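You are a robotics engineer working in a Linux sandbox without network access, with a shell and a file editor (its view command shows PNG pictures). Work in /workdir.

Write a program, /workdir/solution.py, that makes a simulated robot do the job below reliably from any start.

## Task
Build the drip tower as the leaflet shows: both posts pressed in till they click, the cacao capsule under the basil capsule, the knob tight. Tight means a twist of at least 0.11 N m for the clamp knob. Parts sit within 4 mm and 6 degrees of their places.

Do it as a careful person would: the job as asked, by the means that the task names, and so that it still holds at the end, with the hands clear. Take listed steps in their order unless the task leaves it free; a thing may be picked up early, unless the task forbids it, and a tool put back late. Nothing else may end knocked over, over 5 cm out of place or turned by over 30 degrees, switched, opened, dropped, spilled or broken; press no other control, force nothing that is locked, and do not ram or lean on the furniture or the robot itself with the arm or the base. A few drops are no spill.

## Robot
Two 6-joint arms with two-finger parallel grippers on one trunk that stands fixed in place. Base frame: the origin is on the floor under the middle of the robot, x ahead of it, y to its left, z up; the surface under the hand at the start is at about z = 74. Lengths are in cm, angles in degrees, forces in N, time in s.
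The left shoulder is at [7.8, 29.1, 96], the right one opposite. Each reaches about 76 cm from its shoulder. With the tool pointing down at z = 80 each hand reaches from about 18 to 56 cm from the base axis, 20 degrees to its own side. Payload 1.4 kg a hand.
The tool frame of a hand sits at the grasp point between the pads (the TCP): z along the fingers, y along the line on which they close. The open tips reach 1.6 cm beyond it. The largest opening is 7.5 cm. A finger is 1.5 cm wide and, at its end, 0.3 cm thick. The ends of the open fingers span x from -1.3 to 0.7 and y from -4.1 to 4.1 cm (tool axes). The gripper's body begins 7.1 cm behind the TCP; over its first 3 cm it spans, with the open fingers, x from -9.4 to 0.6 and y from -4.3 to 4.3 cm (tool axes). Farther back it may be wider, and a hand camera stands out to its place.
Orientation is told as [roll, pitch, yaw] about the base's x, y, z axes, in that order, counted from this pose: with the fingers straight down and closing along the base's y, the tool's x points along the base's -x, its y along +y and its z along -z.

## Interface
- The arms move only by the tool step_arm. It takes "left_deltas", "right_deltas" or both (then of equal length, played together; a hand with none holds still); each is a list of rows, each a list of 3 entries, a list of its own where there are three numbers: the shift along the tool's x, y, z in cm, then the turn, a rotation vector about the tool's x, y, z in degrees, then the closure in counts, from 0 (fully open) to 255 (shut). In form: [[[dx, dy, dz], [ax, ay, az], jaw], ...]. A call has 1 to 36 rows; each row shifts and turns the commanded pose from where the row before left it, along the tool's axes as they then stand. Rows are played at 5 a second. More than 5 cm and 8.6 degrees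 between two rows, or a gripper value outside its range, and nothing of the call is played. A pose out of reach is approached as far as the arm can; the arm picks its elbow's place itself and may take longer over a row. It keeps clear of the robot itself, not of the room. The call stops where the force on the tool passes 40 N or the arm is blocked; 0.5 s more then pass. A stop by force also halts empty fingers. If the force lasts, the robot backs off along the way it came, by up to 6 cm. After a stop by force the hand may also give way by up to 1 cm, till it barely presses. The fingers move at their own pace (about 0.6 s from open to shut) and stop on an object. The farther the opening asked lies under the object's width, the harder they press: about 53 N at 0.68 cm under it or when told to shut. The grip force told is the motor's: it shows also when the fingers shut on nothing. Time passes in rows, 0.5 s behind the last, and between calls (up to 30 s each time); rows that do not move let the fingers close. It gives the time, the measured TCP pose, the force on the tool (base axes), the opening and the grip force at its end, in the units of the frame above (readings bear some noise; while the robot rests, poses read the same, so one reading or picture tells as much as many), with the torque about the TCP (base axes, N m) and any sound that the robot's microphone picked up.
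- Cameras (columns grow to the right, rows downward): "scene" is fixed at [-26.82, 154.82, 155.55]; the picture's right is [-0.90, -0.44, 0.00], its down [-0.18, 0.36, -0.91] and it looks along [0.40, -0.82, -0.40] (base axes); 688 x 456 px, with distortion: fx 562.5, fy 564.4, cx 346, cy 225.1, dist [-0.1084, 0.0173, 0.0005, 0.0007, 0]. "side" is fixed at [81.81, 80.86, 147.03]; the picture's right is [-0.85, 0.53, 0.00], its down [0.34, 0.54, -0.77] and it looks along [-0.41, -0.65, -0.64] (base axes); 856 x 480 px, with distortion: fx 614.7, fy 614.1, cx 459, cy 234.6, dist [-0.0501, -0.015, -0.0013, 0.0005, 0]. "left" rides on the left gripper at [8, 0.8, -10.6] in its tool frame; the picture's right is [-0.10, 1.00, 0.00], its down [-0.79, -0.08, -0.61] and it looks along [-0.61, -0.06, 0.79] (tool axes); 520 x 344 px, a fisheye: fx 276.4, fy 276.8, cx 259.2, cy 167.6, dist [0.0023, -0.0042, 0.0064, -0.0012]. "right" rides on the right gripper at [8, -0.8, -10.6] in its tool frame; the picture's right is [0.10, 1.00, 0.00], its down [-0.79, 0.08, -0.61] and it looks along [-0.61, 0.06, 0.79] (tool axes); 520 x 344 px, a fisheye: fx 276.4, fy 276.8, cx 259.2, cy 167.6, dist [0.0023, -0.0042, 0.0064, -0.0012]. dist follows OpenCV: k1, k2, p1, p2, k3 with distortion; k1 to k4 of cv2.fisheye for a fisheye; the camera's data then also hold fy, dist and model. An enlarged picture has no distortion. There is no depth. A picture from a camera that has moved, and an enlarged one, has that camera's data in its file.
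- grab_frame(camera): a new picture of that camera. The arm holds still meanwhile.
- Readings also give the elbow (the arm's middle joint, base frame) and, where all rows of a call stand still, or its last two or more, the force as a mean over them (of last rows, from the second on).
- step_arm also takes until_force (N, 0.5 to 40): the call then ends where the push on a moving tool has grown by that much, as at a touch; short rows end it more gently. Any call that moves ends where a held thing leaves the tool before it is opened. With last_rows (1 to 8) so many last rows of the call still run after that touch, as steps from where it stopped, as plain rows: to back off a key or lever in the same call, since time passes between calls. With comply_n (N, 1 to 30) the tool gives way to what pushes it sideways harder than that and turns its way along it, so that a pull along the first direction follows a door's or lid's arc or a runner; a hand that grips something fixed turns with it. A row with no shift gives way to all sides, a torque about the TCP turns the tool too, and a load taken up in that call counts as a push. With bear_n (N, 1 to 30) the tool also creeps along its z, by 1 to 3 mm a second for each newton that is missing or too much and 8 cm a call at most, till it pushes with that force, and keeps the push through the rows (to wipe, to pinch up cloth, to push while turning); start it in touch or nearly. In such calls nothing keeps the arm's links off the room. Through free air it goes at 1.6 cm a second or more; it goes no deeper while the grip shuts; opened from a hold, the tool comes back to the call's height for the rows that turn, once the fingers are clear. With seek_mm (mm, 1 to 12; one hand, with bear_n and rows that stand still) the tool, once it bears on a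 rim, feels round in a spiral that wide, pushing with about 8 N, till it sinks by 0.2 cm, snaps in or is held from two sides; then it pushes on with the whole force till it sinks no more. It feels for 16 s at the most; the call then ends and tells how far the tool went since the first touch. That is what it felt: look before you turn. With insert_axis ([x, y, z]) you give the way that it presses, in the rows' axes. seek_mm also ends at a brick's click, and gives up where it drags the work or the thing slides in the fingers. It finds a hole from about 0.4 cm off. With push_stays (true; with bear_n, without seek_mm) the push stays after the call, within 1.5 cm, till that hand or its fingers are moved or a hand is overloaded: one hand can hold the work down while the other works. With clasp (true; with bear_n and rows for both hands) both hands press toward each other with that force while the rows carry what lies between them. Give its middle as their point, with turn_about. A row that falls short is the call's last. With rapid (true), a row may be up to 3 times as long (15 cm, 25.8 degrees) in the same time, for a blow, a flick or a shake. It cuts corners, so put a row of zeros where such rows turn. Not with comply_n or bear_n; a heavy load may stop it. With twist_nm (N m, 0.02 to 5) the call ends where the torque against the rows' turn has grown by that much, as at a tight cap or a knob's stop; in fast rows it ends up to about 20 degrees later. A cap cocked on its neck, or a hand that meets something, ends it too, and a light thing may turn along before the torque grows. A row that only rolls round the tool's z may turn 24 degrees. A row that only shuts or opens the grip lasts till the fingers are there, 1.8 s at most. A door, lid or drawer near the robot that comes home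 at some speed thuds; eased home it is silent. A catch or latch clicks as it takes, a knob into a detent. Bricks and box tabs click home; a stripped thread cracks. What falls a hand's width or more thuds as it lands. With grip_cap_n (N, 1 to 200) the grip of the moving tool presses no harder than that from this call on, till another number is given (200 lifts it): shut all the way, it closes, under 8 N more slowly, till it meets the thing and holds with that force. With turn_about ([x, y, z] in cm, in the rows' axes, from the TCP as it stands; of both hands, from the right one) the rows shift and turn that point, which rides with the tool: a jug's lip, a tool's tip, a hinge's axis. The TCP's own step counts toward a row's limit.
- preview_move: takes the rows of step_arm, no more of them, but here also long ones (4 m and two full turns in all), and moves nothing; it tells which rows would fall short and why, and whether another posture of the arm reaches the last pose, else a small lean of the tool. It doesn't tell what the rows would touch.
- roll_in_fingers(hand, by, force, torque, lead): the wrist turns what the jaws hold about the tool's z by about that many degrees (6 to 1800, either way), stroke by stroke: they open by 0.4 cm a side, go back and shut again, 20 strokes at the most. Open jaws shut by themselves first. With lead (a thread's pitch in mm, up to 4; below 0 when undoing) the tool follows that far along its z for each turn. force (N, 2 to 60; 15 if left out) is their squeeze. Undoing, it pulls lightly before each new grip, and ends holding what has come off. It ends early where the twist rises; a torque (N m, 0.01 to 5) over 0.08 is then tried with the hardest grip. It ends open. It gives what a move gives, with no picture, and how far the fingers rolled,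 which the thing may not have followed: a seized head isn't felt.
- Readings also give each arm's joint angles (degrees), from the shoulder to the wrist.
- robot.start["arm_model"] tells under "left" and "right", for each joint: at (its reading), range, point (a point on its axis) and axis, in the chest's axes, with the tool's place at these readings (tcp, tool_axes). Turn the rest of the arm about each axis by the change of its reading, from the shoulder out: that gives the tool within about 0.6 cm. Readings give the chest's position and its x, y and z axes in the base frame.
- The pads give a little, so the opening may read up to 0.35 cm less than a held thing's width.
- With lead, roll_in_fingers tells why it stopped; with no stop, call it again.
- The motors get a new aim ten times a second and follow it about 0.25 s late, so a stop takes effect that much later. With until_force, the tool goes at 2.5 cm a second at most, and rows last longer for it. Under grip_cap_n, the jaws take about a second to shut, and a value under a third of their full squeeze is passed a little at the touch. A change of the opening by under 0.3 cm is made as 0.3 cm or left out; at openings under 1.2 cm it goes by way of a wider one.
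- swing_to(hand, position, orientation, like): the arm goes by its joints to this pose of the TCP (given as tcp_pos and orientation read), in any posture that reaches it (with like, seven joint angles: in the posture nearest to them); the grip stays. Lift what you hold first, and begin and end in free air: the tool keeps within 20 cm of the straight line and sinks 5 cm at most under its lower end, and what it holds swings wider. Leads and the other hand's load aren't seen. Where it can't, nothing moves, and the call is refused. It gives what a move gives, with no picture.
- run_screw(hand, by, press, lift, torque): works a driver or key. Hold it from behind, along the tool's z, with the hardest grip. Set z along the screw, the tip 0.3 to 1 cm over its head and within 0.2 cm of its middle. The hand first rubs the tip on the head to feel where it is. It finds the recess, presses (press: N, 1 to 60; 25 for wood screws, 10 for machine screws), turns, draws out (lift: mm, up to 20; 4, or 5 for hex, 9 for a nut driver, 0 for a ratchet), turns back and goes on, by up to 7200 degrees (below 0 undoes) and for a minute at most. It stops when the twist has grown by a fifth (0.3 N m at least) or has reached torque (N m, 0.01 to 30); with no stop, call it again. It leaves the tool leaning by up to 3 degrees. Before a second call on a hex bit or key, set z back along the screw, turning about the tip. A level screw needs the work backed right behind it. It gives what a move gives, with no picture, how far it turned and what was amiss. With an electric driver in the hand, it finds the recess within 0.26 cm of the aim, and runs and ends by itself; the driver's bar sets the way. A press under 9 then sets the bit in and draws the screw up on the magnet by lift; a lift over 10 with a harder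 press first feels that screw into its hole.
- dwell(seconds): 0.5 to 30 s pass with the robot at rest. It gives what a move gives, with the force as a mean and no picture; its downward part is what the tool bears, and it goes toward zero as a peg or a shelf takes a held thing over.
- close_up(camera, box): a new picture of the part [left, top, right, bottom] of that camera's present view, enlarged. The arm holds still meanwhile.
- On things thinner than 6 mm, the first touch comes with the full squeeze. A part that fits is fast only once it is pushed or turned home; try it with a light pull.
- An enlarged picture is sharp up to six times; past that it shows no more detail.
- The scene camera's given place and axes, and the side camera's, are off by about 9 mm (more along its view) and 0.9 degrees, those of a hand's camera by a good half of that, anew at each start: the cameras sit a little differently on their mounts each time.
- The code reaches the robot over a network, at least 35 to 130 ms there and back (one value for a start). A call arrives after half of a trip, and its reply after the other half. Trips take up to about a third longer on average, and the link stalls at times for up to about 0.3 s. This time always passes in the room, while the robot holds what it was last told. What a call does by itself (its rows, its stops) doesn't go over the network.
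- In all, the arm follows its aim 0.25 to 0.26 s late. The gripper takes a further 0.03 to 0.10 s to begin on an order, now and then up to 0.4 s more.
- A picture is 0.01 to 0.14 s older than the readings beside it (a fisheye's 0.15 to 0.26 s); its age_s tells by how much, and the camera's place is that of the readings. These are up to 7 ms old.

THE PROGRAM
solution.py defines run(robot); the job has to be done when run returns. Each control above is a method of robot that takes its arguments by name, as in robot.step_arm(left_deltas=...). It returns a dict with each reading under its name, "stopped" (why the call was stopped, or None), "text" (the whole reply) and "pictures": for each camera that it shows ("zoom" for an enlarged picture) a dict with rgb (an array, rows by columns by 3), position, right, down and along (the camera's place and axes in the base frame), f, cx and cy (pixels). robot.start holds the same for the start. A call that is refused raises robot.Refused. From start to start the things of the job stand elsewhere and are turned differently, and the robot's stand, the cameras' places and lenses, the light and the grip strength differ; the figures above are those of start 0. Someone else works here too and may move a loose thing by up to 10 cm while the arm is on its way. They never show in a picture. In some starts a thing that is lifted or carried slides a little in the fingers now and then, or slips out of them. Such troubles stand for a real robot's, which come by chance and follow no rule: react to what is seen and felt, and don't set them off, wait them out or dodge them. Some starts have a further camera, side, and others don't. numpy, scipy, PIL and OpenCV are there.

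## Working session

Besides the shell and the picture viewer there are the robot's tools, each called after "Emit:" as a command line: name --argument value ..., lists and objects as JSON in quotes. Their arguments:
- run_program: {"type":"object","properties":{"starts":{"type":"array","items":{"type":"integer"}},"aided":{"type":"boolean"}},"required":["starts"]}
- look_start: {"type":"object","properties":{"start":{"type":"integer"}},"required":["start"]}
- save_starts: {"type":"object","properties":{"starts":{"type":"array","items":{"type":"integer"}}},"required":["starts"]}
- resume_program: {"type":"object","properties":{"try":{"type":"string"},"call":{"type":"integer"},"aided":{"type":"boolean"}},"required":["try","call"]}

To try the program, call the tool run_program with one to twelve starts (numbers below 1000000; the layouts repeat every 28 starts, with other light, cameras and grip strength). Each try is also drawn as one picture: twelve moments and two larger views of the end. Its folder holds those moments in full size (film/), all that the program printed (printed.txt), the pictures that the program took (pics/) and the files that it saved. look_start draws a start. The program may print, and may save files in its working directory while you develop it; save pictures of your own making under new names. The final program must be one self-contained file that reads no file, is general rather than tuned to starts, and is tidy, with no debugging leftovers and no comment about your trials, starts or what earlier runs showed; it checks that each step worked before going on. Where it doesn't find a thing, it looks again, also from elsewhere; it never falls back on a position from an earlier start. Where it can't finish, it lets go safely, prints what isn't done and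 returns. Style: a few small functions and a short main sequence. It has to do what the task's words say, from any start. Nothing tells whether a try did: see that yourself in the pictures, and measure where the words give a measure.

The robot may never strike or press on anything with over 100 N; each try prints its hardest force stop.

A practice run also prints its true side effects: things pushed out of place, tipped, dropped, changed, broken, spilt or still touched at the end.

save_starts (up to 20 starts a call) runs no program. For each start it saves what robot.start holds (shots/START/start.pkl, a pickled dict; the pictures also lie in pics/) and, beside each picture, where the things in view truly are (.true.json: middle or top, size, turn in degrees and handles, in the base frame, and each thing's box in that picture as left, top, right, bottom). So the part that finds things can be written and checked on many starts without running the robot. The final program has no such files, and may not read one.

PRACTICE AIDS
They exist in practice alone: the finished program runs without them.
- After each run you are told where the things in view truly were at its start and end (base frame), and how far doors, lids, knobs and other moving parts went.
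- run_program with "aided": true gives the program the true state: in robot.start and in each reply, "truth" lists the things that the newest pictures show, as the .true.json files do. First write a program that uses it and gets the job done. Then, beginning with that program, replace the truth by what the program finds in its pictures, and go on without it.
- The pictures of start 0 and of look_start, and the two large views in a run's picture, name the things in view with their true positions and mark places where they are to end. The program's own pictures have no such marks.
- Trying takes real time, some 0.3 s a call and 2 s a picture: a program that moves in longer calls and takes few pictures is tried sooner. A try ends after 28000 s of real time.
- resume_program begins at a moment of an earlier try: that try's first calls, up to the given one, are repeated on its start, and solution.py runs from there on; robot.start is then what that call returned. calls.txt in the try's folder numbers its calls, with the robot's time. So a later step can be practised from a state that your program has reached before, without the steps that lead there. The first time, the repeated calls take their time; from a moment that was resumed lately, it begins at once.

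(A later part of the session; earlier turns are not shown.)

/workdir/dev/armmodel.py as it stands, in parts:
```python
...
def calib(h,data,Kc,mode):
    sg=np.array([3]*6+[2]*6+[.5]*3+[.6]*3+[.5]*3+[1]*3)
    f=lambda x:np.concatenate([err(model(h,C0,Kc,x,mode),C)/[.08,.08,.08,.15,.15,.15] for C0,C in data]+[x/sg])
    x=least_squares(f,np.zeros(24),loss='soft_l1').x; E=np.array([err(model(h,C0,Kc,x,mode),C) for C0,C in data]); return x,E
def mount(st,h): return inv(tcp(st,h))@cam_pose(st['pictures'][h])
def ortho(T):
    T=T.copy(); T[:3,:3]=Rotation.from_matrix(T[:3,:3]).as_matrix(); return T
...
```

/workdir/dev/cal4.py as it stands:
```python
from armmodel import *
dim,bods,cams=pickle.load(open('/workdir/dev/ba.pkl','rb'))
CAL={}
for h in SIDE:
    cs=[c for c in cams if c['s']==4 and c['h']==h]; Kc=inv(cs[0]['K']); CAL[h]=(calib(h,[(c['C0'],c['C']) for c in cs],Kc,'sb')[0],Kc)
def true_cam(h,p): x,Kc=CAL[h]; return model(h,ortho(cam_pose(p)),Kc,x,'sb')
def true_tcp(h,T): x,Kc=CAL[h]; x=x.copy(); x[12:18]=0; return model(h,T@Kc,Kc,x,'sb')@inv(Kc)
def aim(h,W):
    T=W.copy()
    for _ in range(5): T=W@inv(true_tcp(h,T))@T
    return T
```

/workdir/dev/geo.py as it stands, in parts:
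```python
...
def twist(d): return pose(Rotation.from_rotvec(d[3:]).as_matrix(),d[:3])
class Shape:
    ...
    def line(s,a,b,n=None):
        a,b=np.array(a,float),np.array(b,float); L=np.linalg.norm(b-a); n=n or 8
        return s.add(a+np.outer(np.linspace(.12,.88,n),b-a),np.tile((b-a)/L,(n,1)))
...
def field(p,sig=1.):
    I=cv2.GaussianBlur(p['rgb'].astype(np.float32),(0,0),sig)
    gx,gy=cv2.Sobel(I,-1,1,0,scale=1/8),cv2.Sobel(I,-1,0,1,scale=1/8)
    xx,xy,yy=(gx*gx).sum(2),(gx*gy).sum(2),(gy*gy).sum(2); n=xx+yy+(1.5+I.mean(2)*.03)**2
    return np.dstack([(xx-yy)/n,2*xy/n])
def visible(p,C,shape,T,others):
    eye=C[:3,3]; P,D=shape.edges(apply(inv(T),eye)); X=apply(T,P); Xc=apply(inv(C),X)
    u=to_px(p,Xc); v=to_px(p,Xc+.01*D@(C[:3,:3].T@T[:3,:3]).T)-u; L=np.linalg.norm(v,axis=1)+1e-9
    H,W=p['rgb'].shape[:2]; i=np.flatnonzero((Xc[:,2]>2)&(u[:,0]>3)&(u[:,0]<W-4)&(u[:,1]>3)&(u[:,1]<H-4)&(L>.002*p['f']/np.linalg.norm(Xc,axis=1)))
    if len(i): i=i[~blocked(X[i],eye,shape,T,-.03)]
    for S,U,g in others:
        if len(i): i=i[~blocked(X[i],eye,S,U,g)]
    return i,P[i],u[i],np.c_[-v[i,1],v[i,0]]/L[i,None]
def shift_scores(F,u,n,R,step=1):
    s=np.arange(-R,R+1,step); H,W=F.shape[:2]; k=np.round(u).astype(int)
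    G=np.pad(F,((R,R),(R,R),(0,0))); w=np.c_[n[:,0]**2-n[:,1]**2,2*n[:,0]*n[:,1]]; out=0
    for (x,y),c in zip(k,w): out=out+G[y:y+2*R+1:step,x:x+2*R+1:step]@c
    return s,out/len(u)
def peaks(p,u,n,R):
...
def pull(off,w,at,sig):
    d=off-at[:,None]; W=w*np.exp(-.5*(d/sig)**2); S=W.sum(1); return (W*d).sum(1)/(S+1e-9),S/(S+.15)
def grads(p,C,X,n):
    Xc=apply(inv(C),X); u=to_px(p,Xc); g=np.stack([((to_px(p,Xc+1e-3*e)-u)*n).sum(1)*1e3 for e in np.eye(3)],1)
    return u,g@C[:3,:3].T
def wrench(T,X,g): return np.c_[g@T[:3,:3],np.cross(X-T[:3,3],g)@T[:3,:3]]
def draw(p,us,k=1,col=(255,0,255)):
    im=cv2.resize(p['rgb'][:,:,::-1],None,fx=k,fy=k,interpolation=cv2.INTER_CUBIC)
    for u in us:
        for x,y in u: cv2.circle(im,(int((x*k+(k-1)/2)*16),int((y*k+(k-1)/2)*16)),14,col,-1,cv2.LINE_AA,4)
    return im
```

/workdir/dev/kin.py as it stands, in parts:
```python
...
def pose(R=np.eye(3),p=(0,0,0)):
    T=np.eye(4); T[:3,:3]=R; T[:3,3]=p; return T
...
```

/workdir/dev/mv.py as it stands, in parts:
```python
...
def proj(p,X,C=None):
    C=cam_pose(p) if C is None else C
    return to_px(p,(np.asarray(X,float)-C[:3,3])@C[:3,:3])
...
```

View /workdir/tmp/a.png

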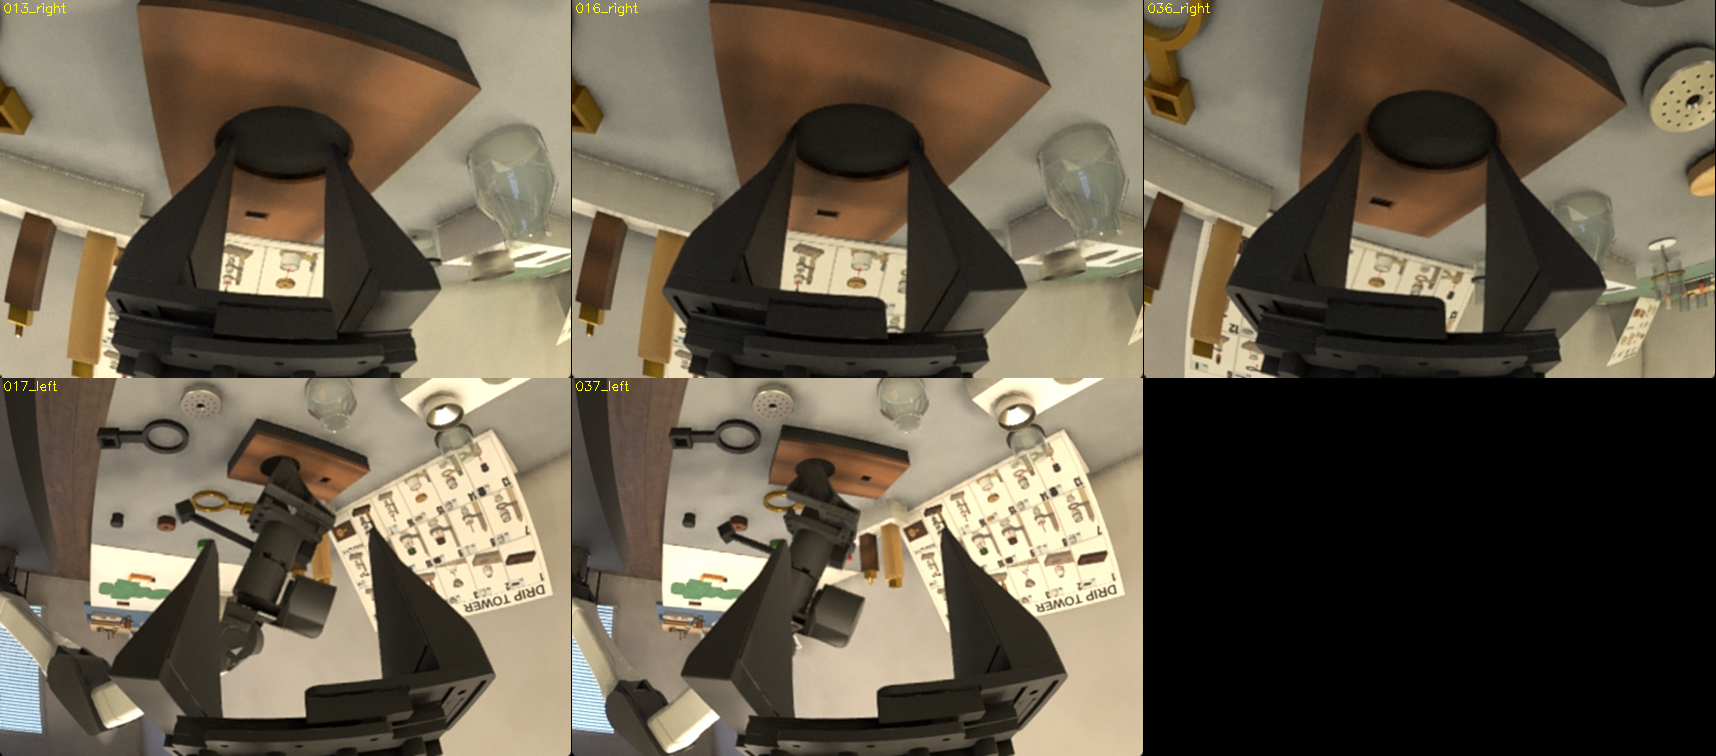

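```bash
cd /workdir
cd dev; cat > t5.py <<'E'
from bot2 import *
L=pickle.load(open('../runs/008_start4/log.pkl','rb')); h='right'; x,Kc=CAL[h]; M=Kc@twist(np.r_[x[12:15],np.radians(x[15:18])]); print(Kc,M)
ims=[]
for l in L:
    if l['tag'] in('own0','own128','ownz128','ownz0'):
        p=l['pic']; w=l['read']['right_gripper_width']; S=Shape()
        for y in(1,-1):
            a=y*w/2; S.line((.7,a,1.45),(.7,a,-6),14).line((.7,a,1.45),(-.5,a,1.45),4).line((-.5,a,1.45),(-5,a,-3.3),14).line((.7,a+.3*y,1.45),(.7,a+.55*y,-.3),5).line((.7,a+.55*y,-.3),(.7,a+2.4*y,-4.5),10)
        k=1.7 if 'z' not in l['tag'] else 1.7; im=draw({'rgb':(255*(p['rgb']/255)**.6).astype(np.uint8)},[proj(p,S.P,M)],k); ims.append(im); print(l['tag'],w,p['rgb'].shape,p['position'],p['right'])
cv2.imwrite('../tmp/a.png',np.vstack([np.hstack([ims[0],ims[2]]),np.hstack([ims[1],ims[3]])]))
E
python3 t5.py
```

```text
[[  0.1   -0.79  -0.61   7.94]
 [  1.     0.08   0.06  -0.84]
 [  0.    -0.61   0.79 -10.59]
 [  0.     0.     0.     1.  ]] [[  0.1   -0.78  -0.61   7.19]
 [  1.     0.08   0.06  -0.63]
 [  0.    -0.61   0.79 -10.41]
 [  0.     0.     0.     1.  ]]
own0 7.48 (344, 520, 3) [ 28.94 -25.9  103.48] [-0.8   0.6  -0.05]
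ownz0 7.48 (520, 520, 3) [ 28.94 -25.9  103.48] [-0.8   0.6  -0.05]
own128 3.68 (344, 520, 3) [ 28.93 -25.88 103.48] [-0.8   0.6  -0.05]
ownz128 3.68 (520, 520, 3) [ 28.93 -25.88 103.48] [-0.8   0.6  -0.05]
```

View /workdir/tmp/a.png

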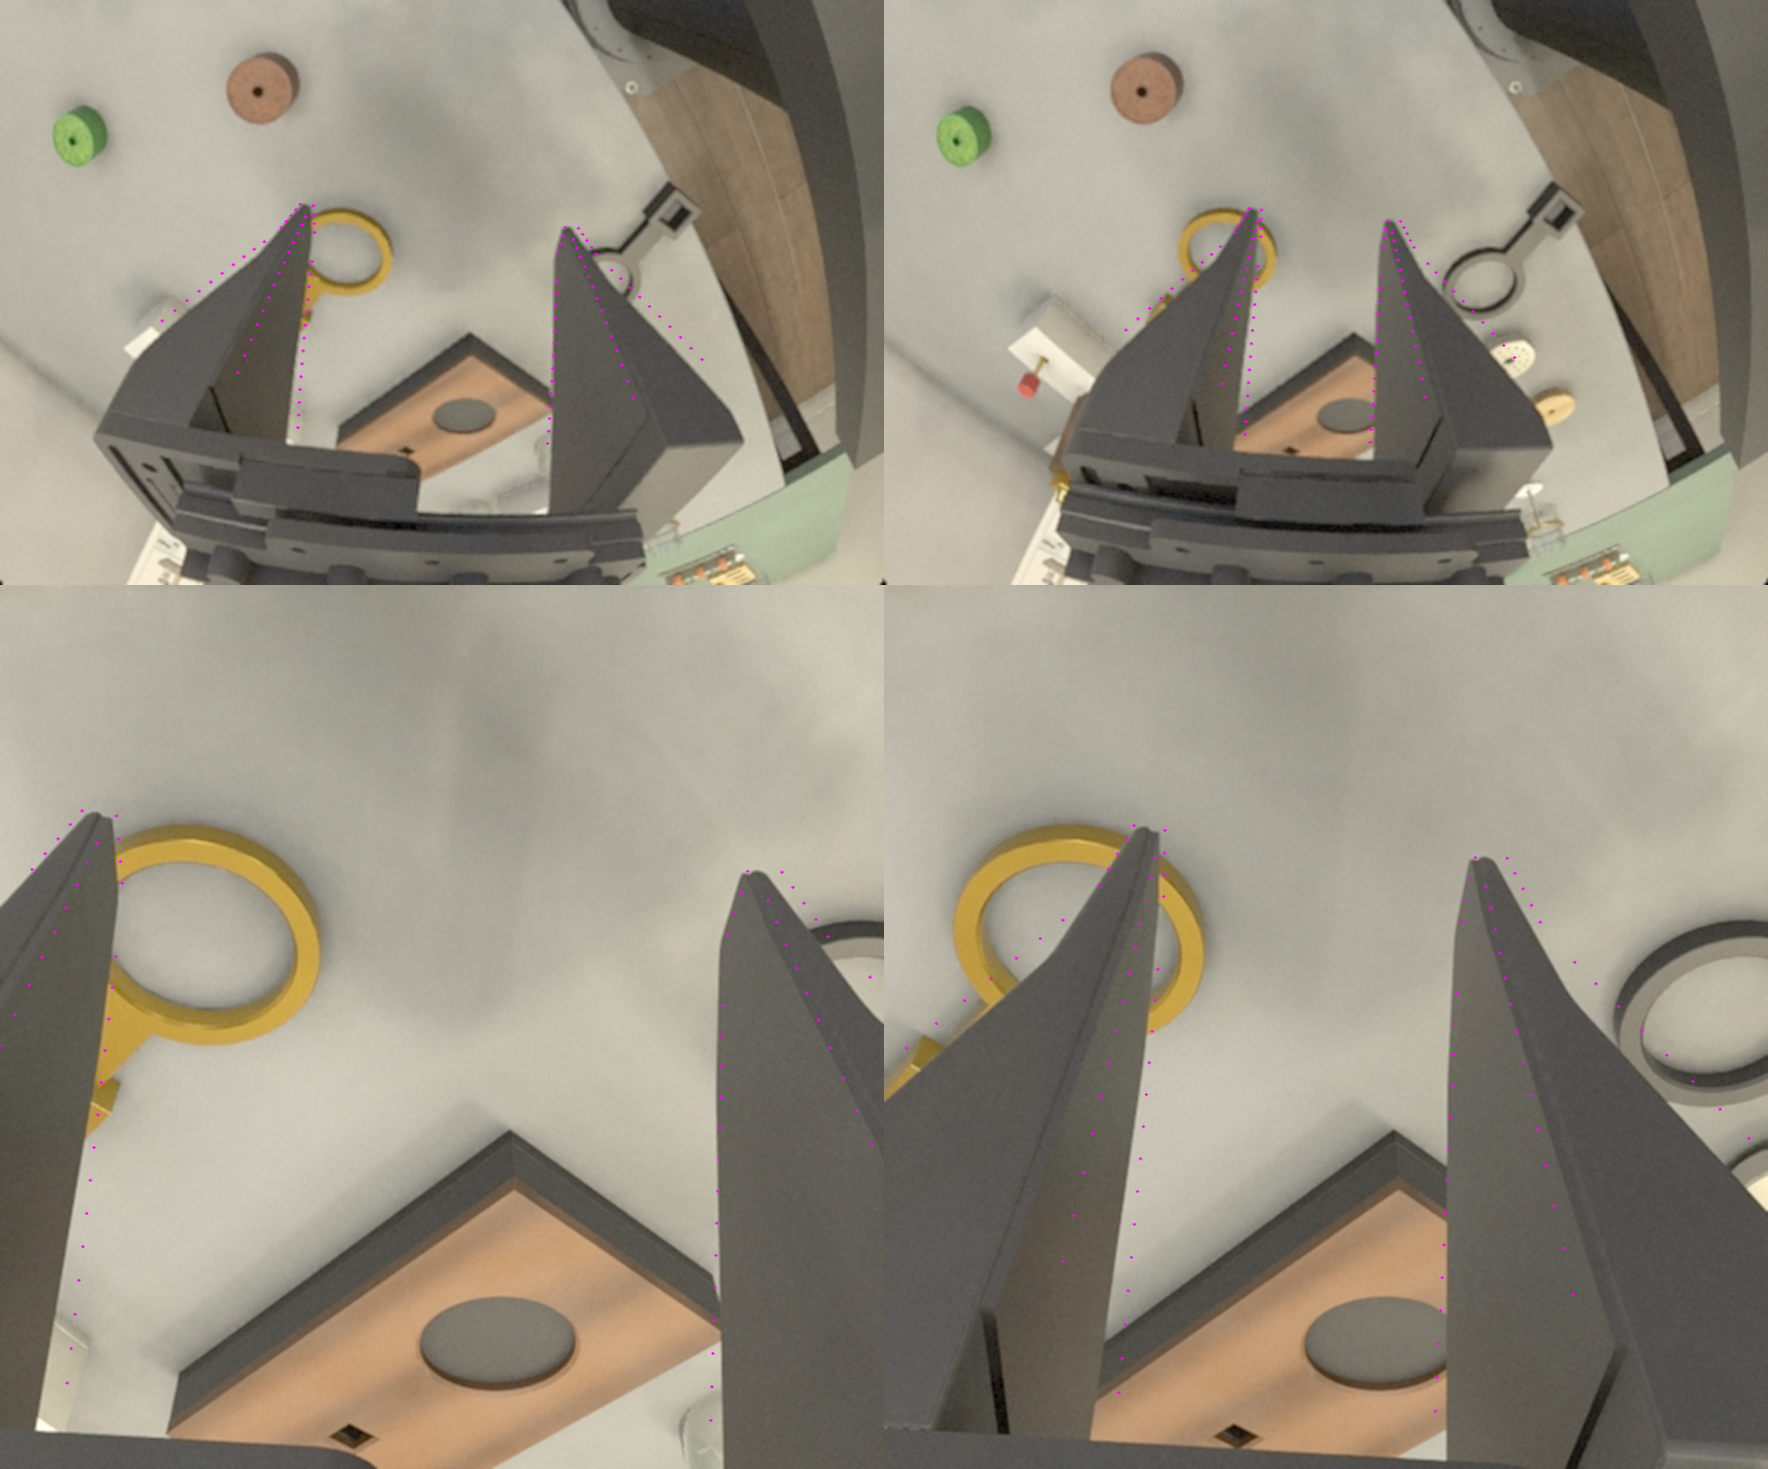

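```bash
cd /workdir/dev; cat > fing.py <<'E'
from bot2 import *
def shape(V,w):
    V=V.reshape(-1,3); S=Shape()
    for y in(1,-1):
        A=(V+[0,w/2,0])*[1,y,1]
        for i,j,n in((0,1,4),(1,2,12),(3,4,7),(4,5,10),(5,6,8)): S.line(A[i],A[j],n)
        S.line(A[0],A[3],2)
    return S
V0=np.array([[.7,0,1.45],[-.5,0,1.45],[-5,.1,-3.3],[.7,.17,1.45],[.7,.42,-.3],[.7,1.9,-4.3],[.7,2.,-6.]]).ravel(); V=V0.copy()
SG=np.array([[.02,.01,.05],[.2,.01,.1],[.05,.3,.5],[.1,.2,.1],[.1,.3,.5],[.1,.5,.5],[.1,.5,.05]]).ravel()
cs=[]
for s in range(20):
    st=pickle.load(open(f'../shots/{s}/start.pkl','rb'))
    for h in SIDE:
        K=ortho(mount(st,h)); c=dict(s=s,h=h,M0=K,sg=np.r_[[.35]*3,[.007]*3],pics=[(st['pictures'][h],st[h+'_gripper_width'])])
        if s in(0,4,15):
            cc=[k for k in cams if k['s']==s and k['h']==h]; x=calib(h,[(k['C0'],k['C']) for k in cc],K,'sb')[0]; c['M0']=K@twist(np.r_[x[12:15],np.radians(x[15:18])]); c['sg']=np.r_[[.15]*3,[.005]*3]
        if s==4 and h=='right': c['pics']+=[(l['pic'],l['read']['right_gripper_width']) for l in pickle.load(open('../runs/008_start4/log.pkl','rb')) if l['tag'].startswith('own') and l['read']['right_gripper_width']>1]
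        c['M']=c['M0'].copy(); cs.append(c)
        p,w=c['pics'][0]; i,P,u,n=visible(p,c['M'],shape(V,w),np.eye(4),[]); sh,sc=shift_scores(field(p,1.5),u,n,30); a,b=np.unravel_index(sc.argmax(),sc.shape)
        c['M']=c['M']@pose(p=(-sh[b]*12/276,-sh[a]*12/276,0))
N=6*len(cs)+len(V)
for sig in(5,4,3,3,2,2,1.5,1.2,1,1,1):
    H=np.zeros((N,N)); b=np.zeros(N)
    for k,c in enumerate(cs):
        c['cf']=[]
        for p,w in c['pics']:
            S=shape(V,w); i,P,u,n=visible(p,c['M'],S,np.eye(4),[]); z=p['f']/276; off,wt=peaks(p,u,n,int(3*sig*z)+1); r,cf=pull(off,wt,0*u[:,0],sig*z); _,g=grads(p,c['M'],P,n)
            J=np.c_[-wrench(c['M'],P,g),np.array([((shape(V+1e-3*e,w).P[i]-P)*g).sum(1)*1e3 for e in np.eye(len(V))]).T]; idx=np.r_[6*k:6*k+6,N-len(V):N]
            H[np.ix_(idx,idx)]+=(J.T*cf)@J*.5; b[idx]+=J.T@(cf*r)*.5*1.2; c['cf'].append((cf.mean(),np.sqrt((cf*r*r).sum()/cf.sum())))
        D=inv(c['M0'])@c['M']; d=np.r_[D[:3,3],Rotation.from_matrix(D[:3,:3]).as_rotvec()]; a=6*k; H[a:a+6,a:a+6]+=np.diag(c['sg']**-2); b[a:a+6]-=d/c['sg']**2; c['d']=d
    a=N-len(V); H[a:,a:]+=np.diag(SG**-2); b[a:]-=(V-V0)/SG**2; x=np.linalg.solve(H,b); V+=x[a:]
    for k,c in enumerate(cs): c['M']=c['M']@twist(x[6*k:6*k+6])
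print(V.reshape(-1,3).round(3).tolist()); D=np.array([c['d'] for c in cs])*[1,1,1,57,57,57]; print(D.mean(0),D.std(0)); print(np.array([c['cf'][0] for c in cs]).T)
for c,d in zip(cs,D):
    if c['s'] in(0,4,15): print(c['s'],c['h'],d)
print(np.array(cs[9]['cf']).T)
for h in SIDE: print(h,np.mean([c['M0'] for c in cs if c['h']==h and c['s'] not in(0,4,15)],0).round(4).tolist(),np.std([c['M0'] for c in cs if c['h']==h and c['s'] not in(0,4,15)],0).max())
c=cs[9]; ims=[draw({'rgb':(255*(p['rgb']/255)**.6).astype(np.uint8)},[proj(p,shape(V,w).P,c['M'])],1.5) for p,w in(c['pics'][1],c['pics'][8],cs[20]['pics'][0])[:2]]
cv2.imwrite('../tmp/a.png',np.hstack([cv2.copyMakeBorder(i,0,780-len(i),0,0,0) for i in ims]))
E
python3 fing.py
```

```text
[[0.673, -0.007, 1.469], [-0.733, -0.014, 1.293], [-4.996, 0.21, -3.667], [0.716, 0.272, 1.458], [0.663, 0.779, -1.171], [0.655, 2.379, -4.97], [1.14, 2.076, -5.945]]
[-0.06 -0.03 -0.04  0.01  0.05  0.1 ] [0.29 0.28 0.52 0.21 0.3  0.28]
[[0.85 0.86 0.85 0.86 0.85 0.85 0.86 0.86 0.86 0.82 0.86 0.86 0.85 0.86 0.87 0.86 0.86 0.83 0.81 0.85 0.85 0.85 0.86 0.83 0.83 0.86 0.86 0.85 0.86 0.83 0.84 0.86 0.86 0.86 0.85 0.86 0.84
  0.85 0.86 0.86]
 [0.35 0.27 0.42 0.29 0.23 0.3  0.28 0.27 0.33 0.57 0.27 0.35 0.34 0.25 0.23 0.32 0.32 0.43 0.36 0.32 0.37 0.33 0.38 0.32 0.4  0.41 0.27 0.5  0.31 0.42 0.37 0.35 0.3  0.34 0.27 0.27 0.43
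  0.27 0.23 0.38]]
0 left [ 0.06 -0.11 -0.04  0.05 -0.11 -0.02]
0 right [-0.03  0.03 -0.01  0.05  0.21  0.13]
4 left [ 0.02 -0.09 -0.07  0.09 -0.14 -0.3 ]
4 right [ 0.03 -0.08 -0.09  0.15  0.19 -0.02]
15 left [ 0.02 -0.2  -0.05  0.09  0.03 -0.15]
15 right [-0.04  0.01 -0.15  0.02  0.17 -0.08]
[[0.82 0.84 0.87 0.84 0.86 0.78 0.87 0.74 0.86]
 [0.57 0.51 0.61 0.47 0.7  0.76 0.5  0.65 0.87]]
left [[-0.0967, -0.787, -0.6094, 7.9388], [0.9953, -0.0763, -0.0595, 0.7704], [0.0003, -0.6123, 0.7906, -10.5937], [0.0, 0.0, 0.0, 1.0]] 0.04715866922157028
right [[0.0982, -0.7869, -0.6093, 7.9586], [0.9952, 0.0777, 0.0602, -0.7785], [-0.0, -0.6122, 0.7907, -10.5785], [0.0, 0.0, 0.0, 1.0]] 0.041907854956674234
```

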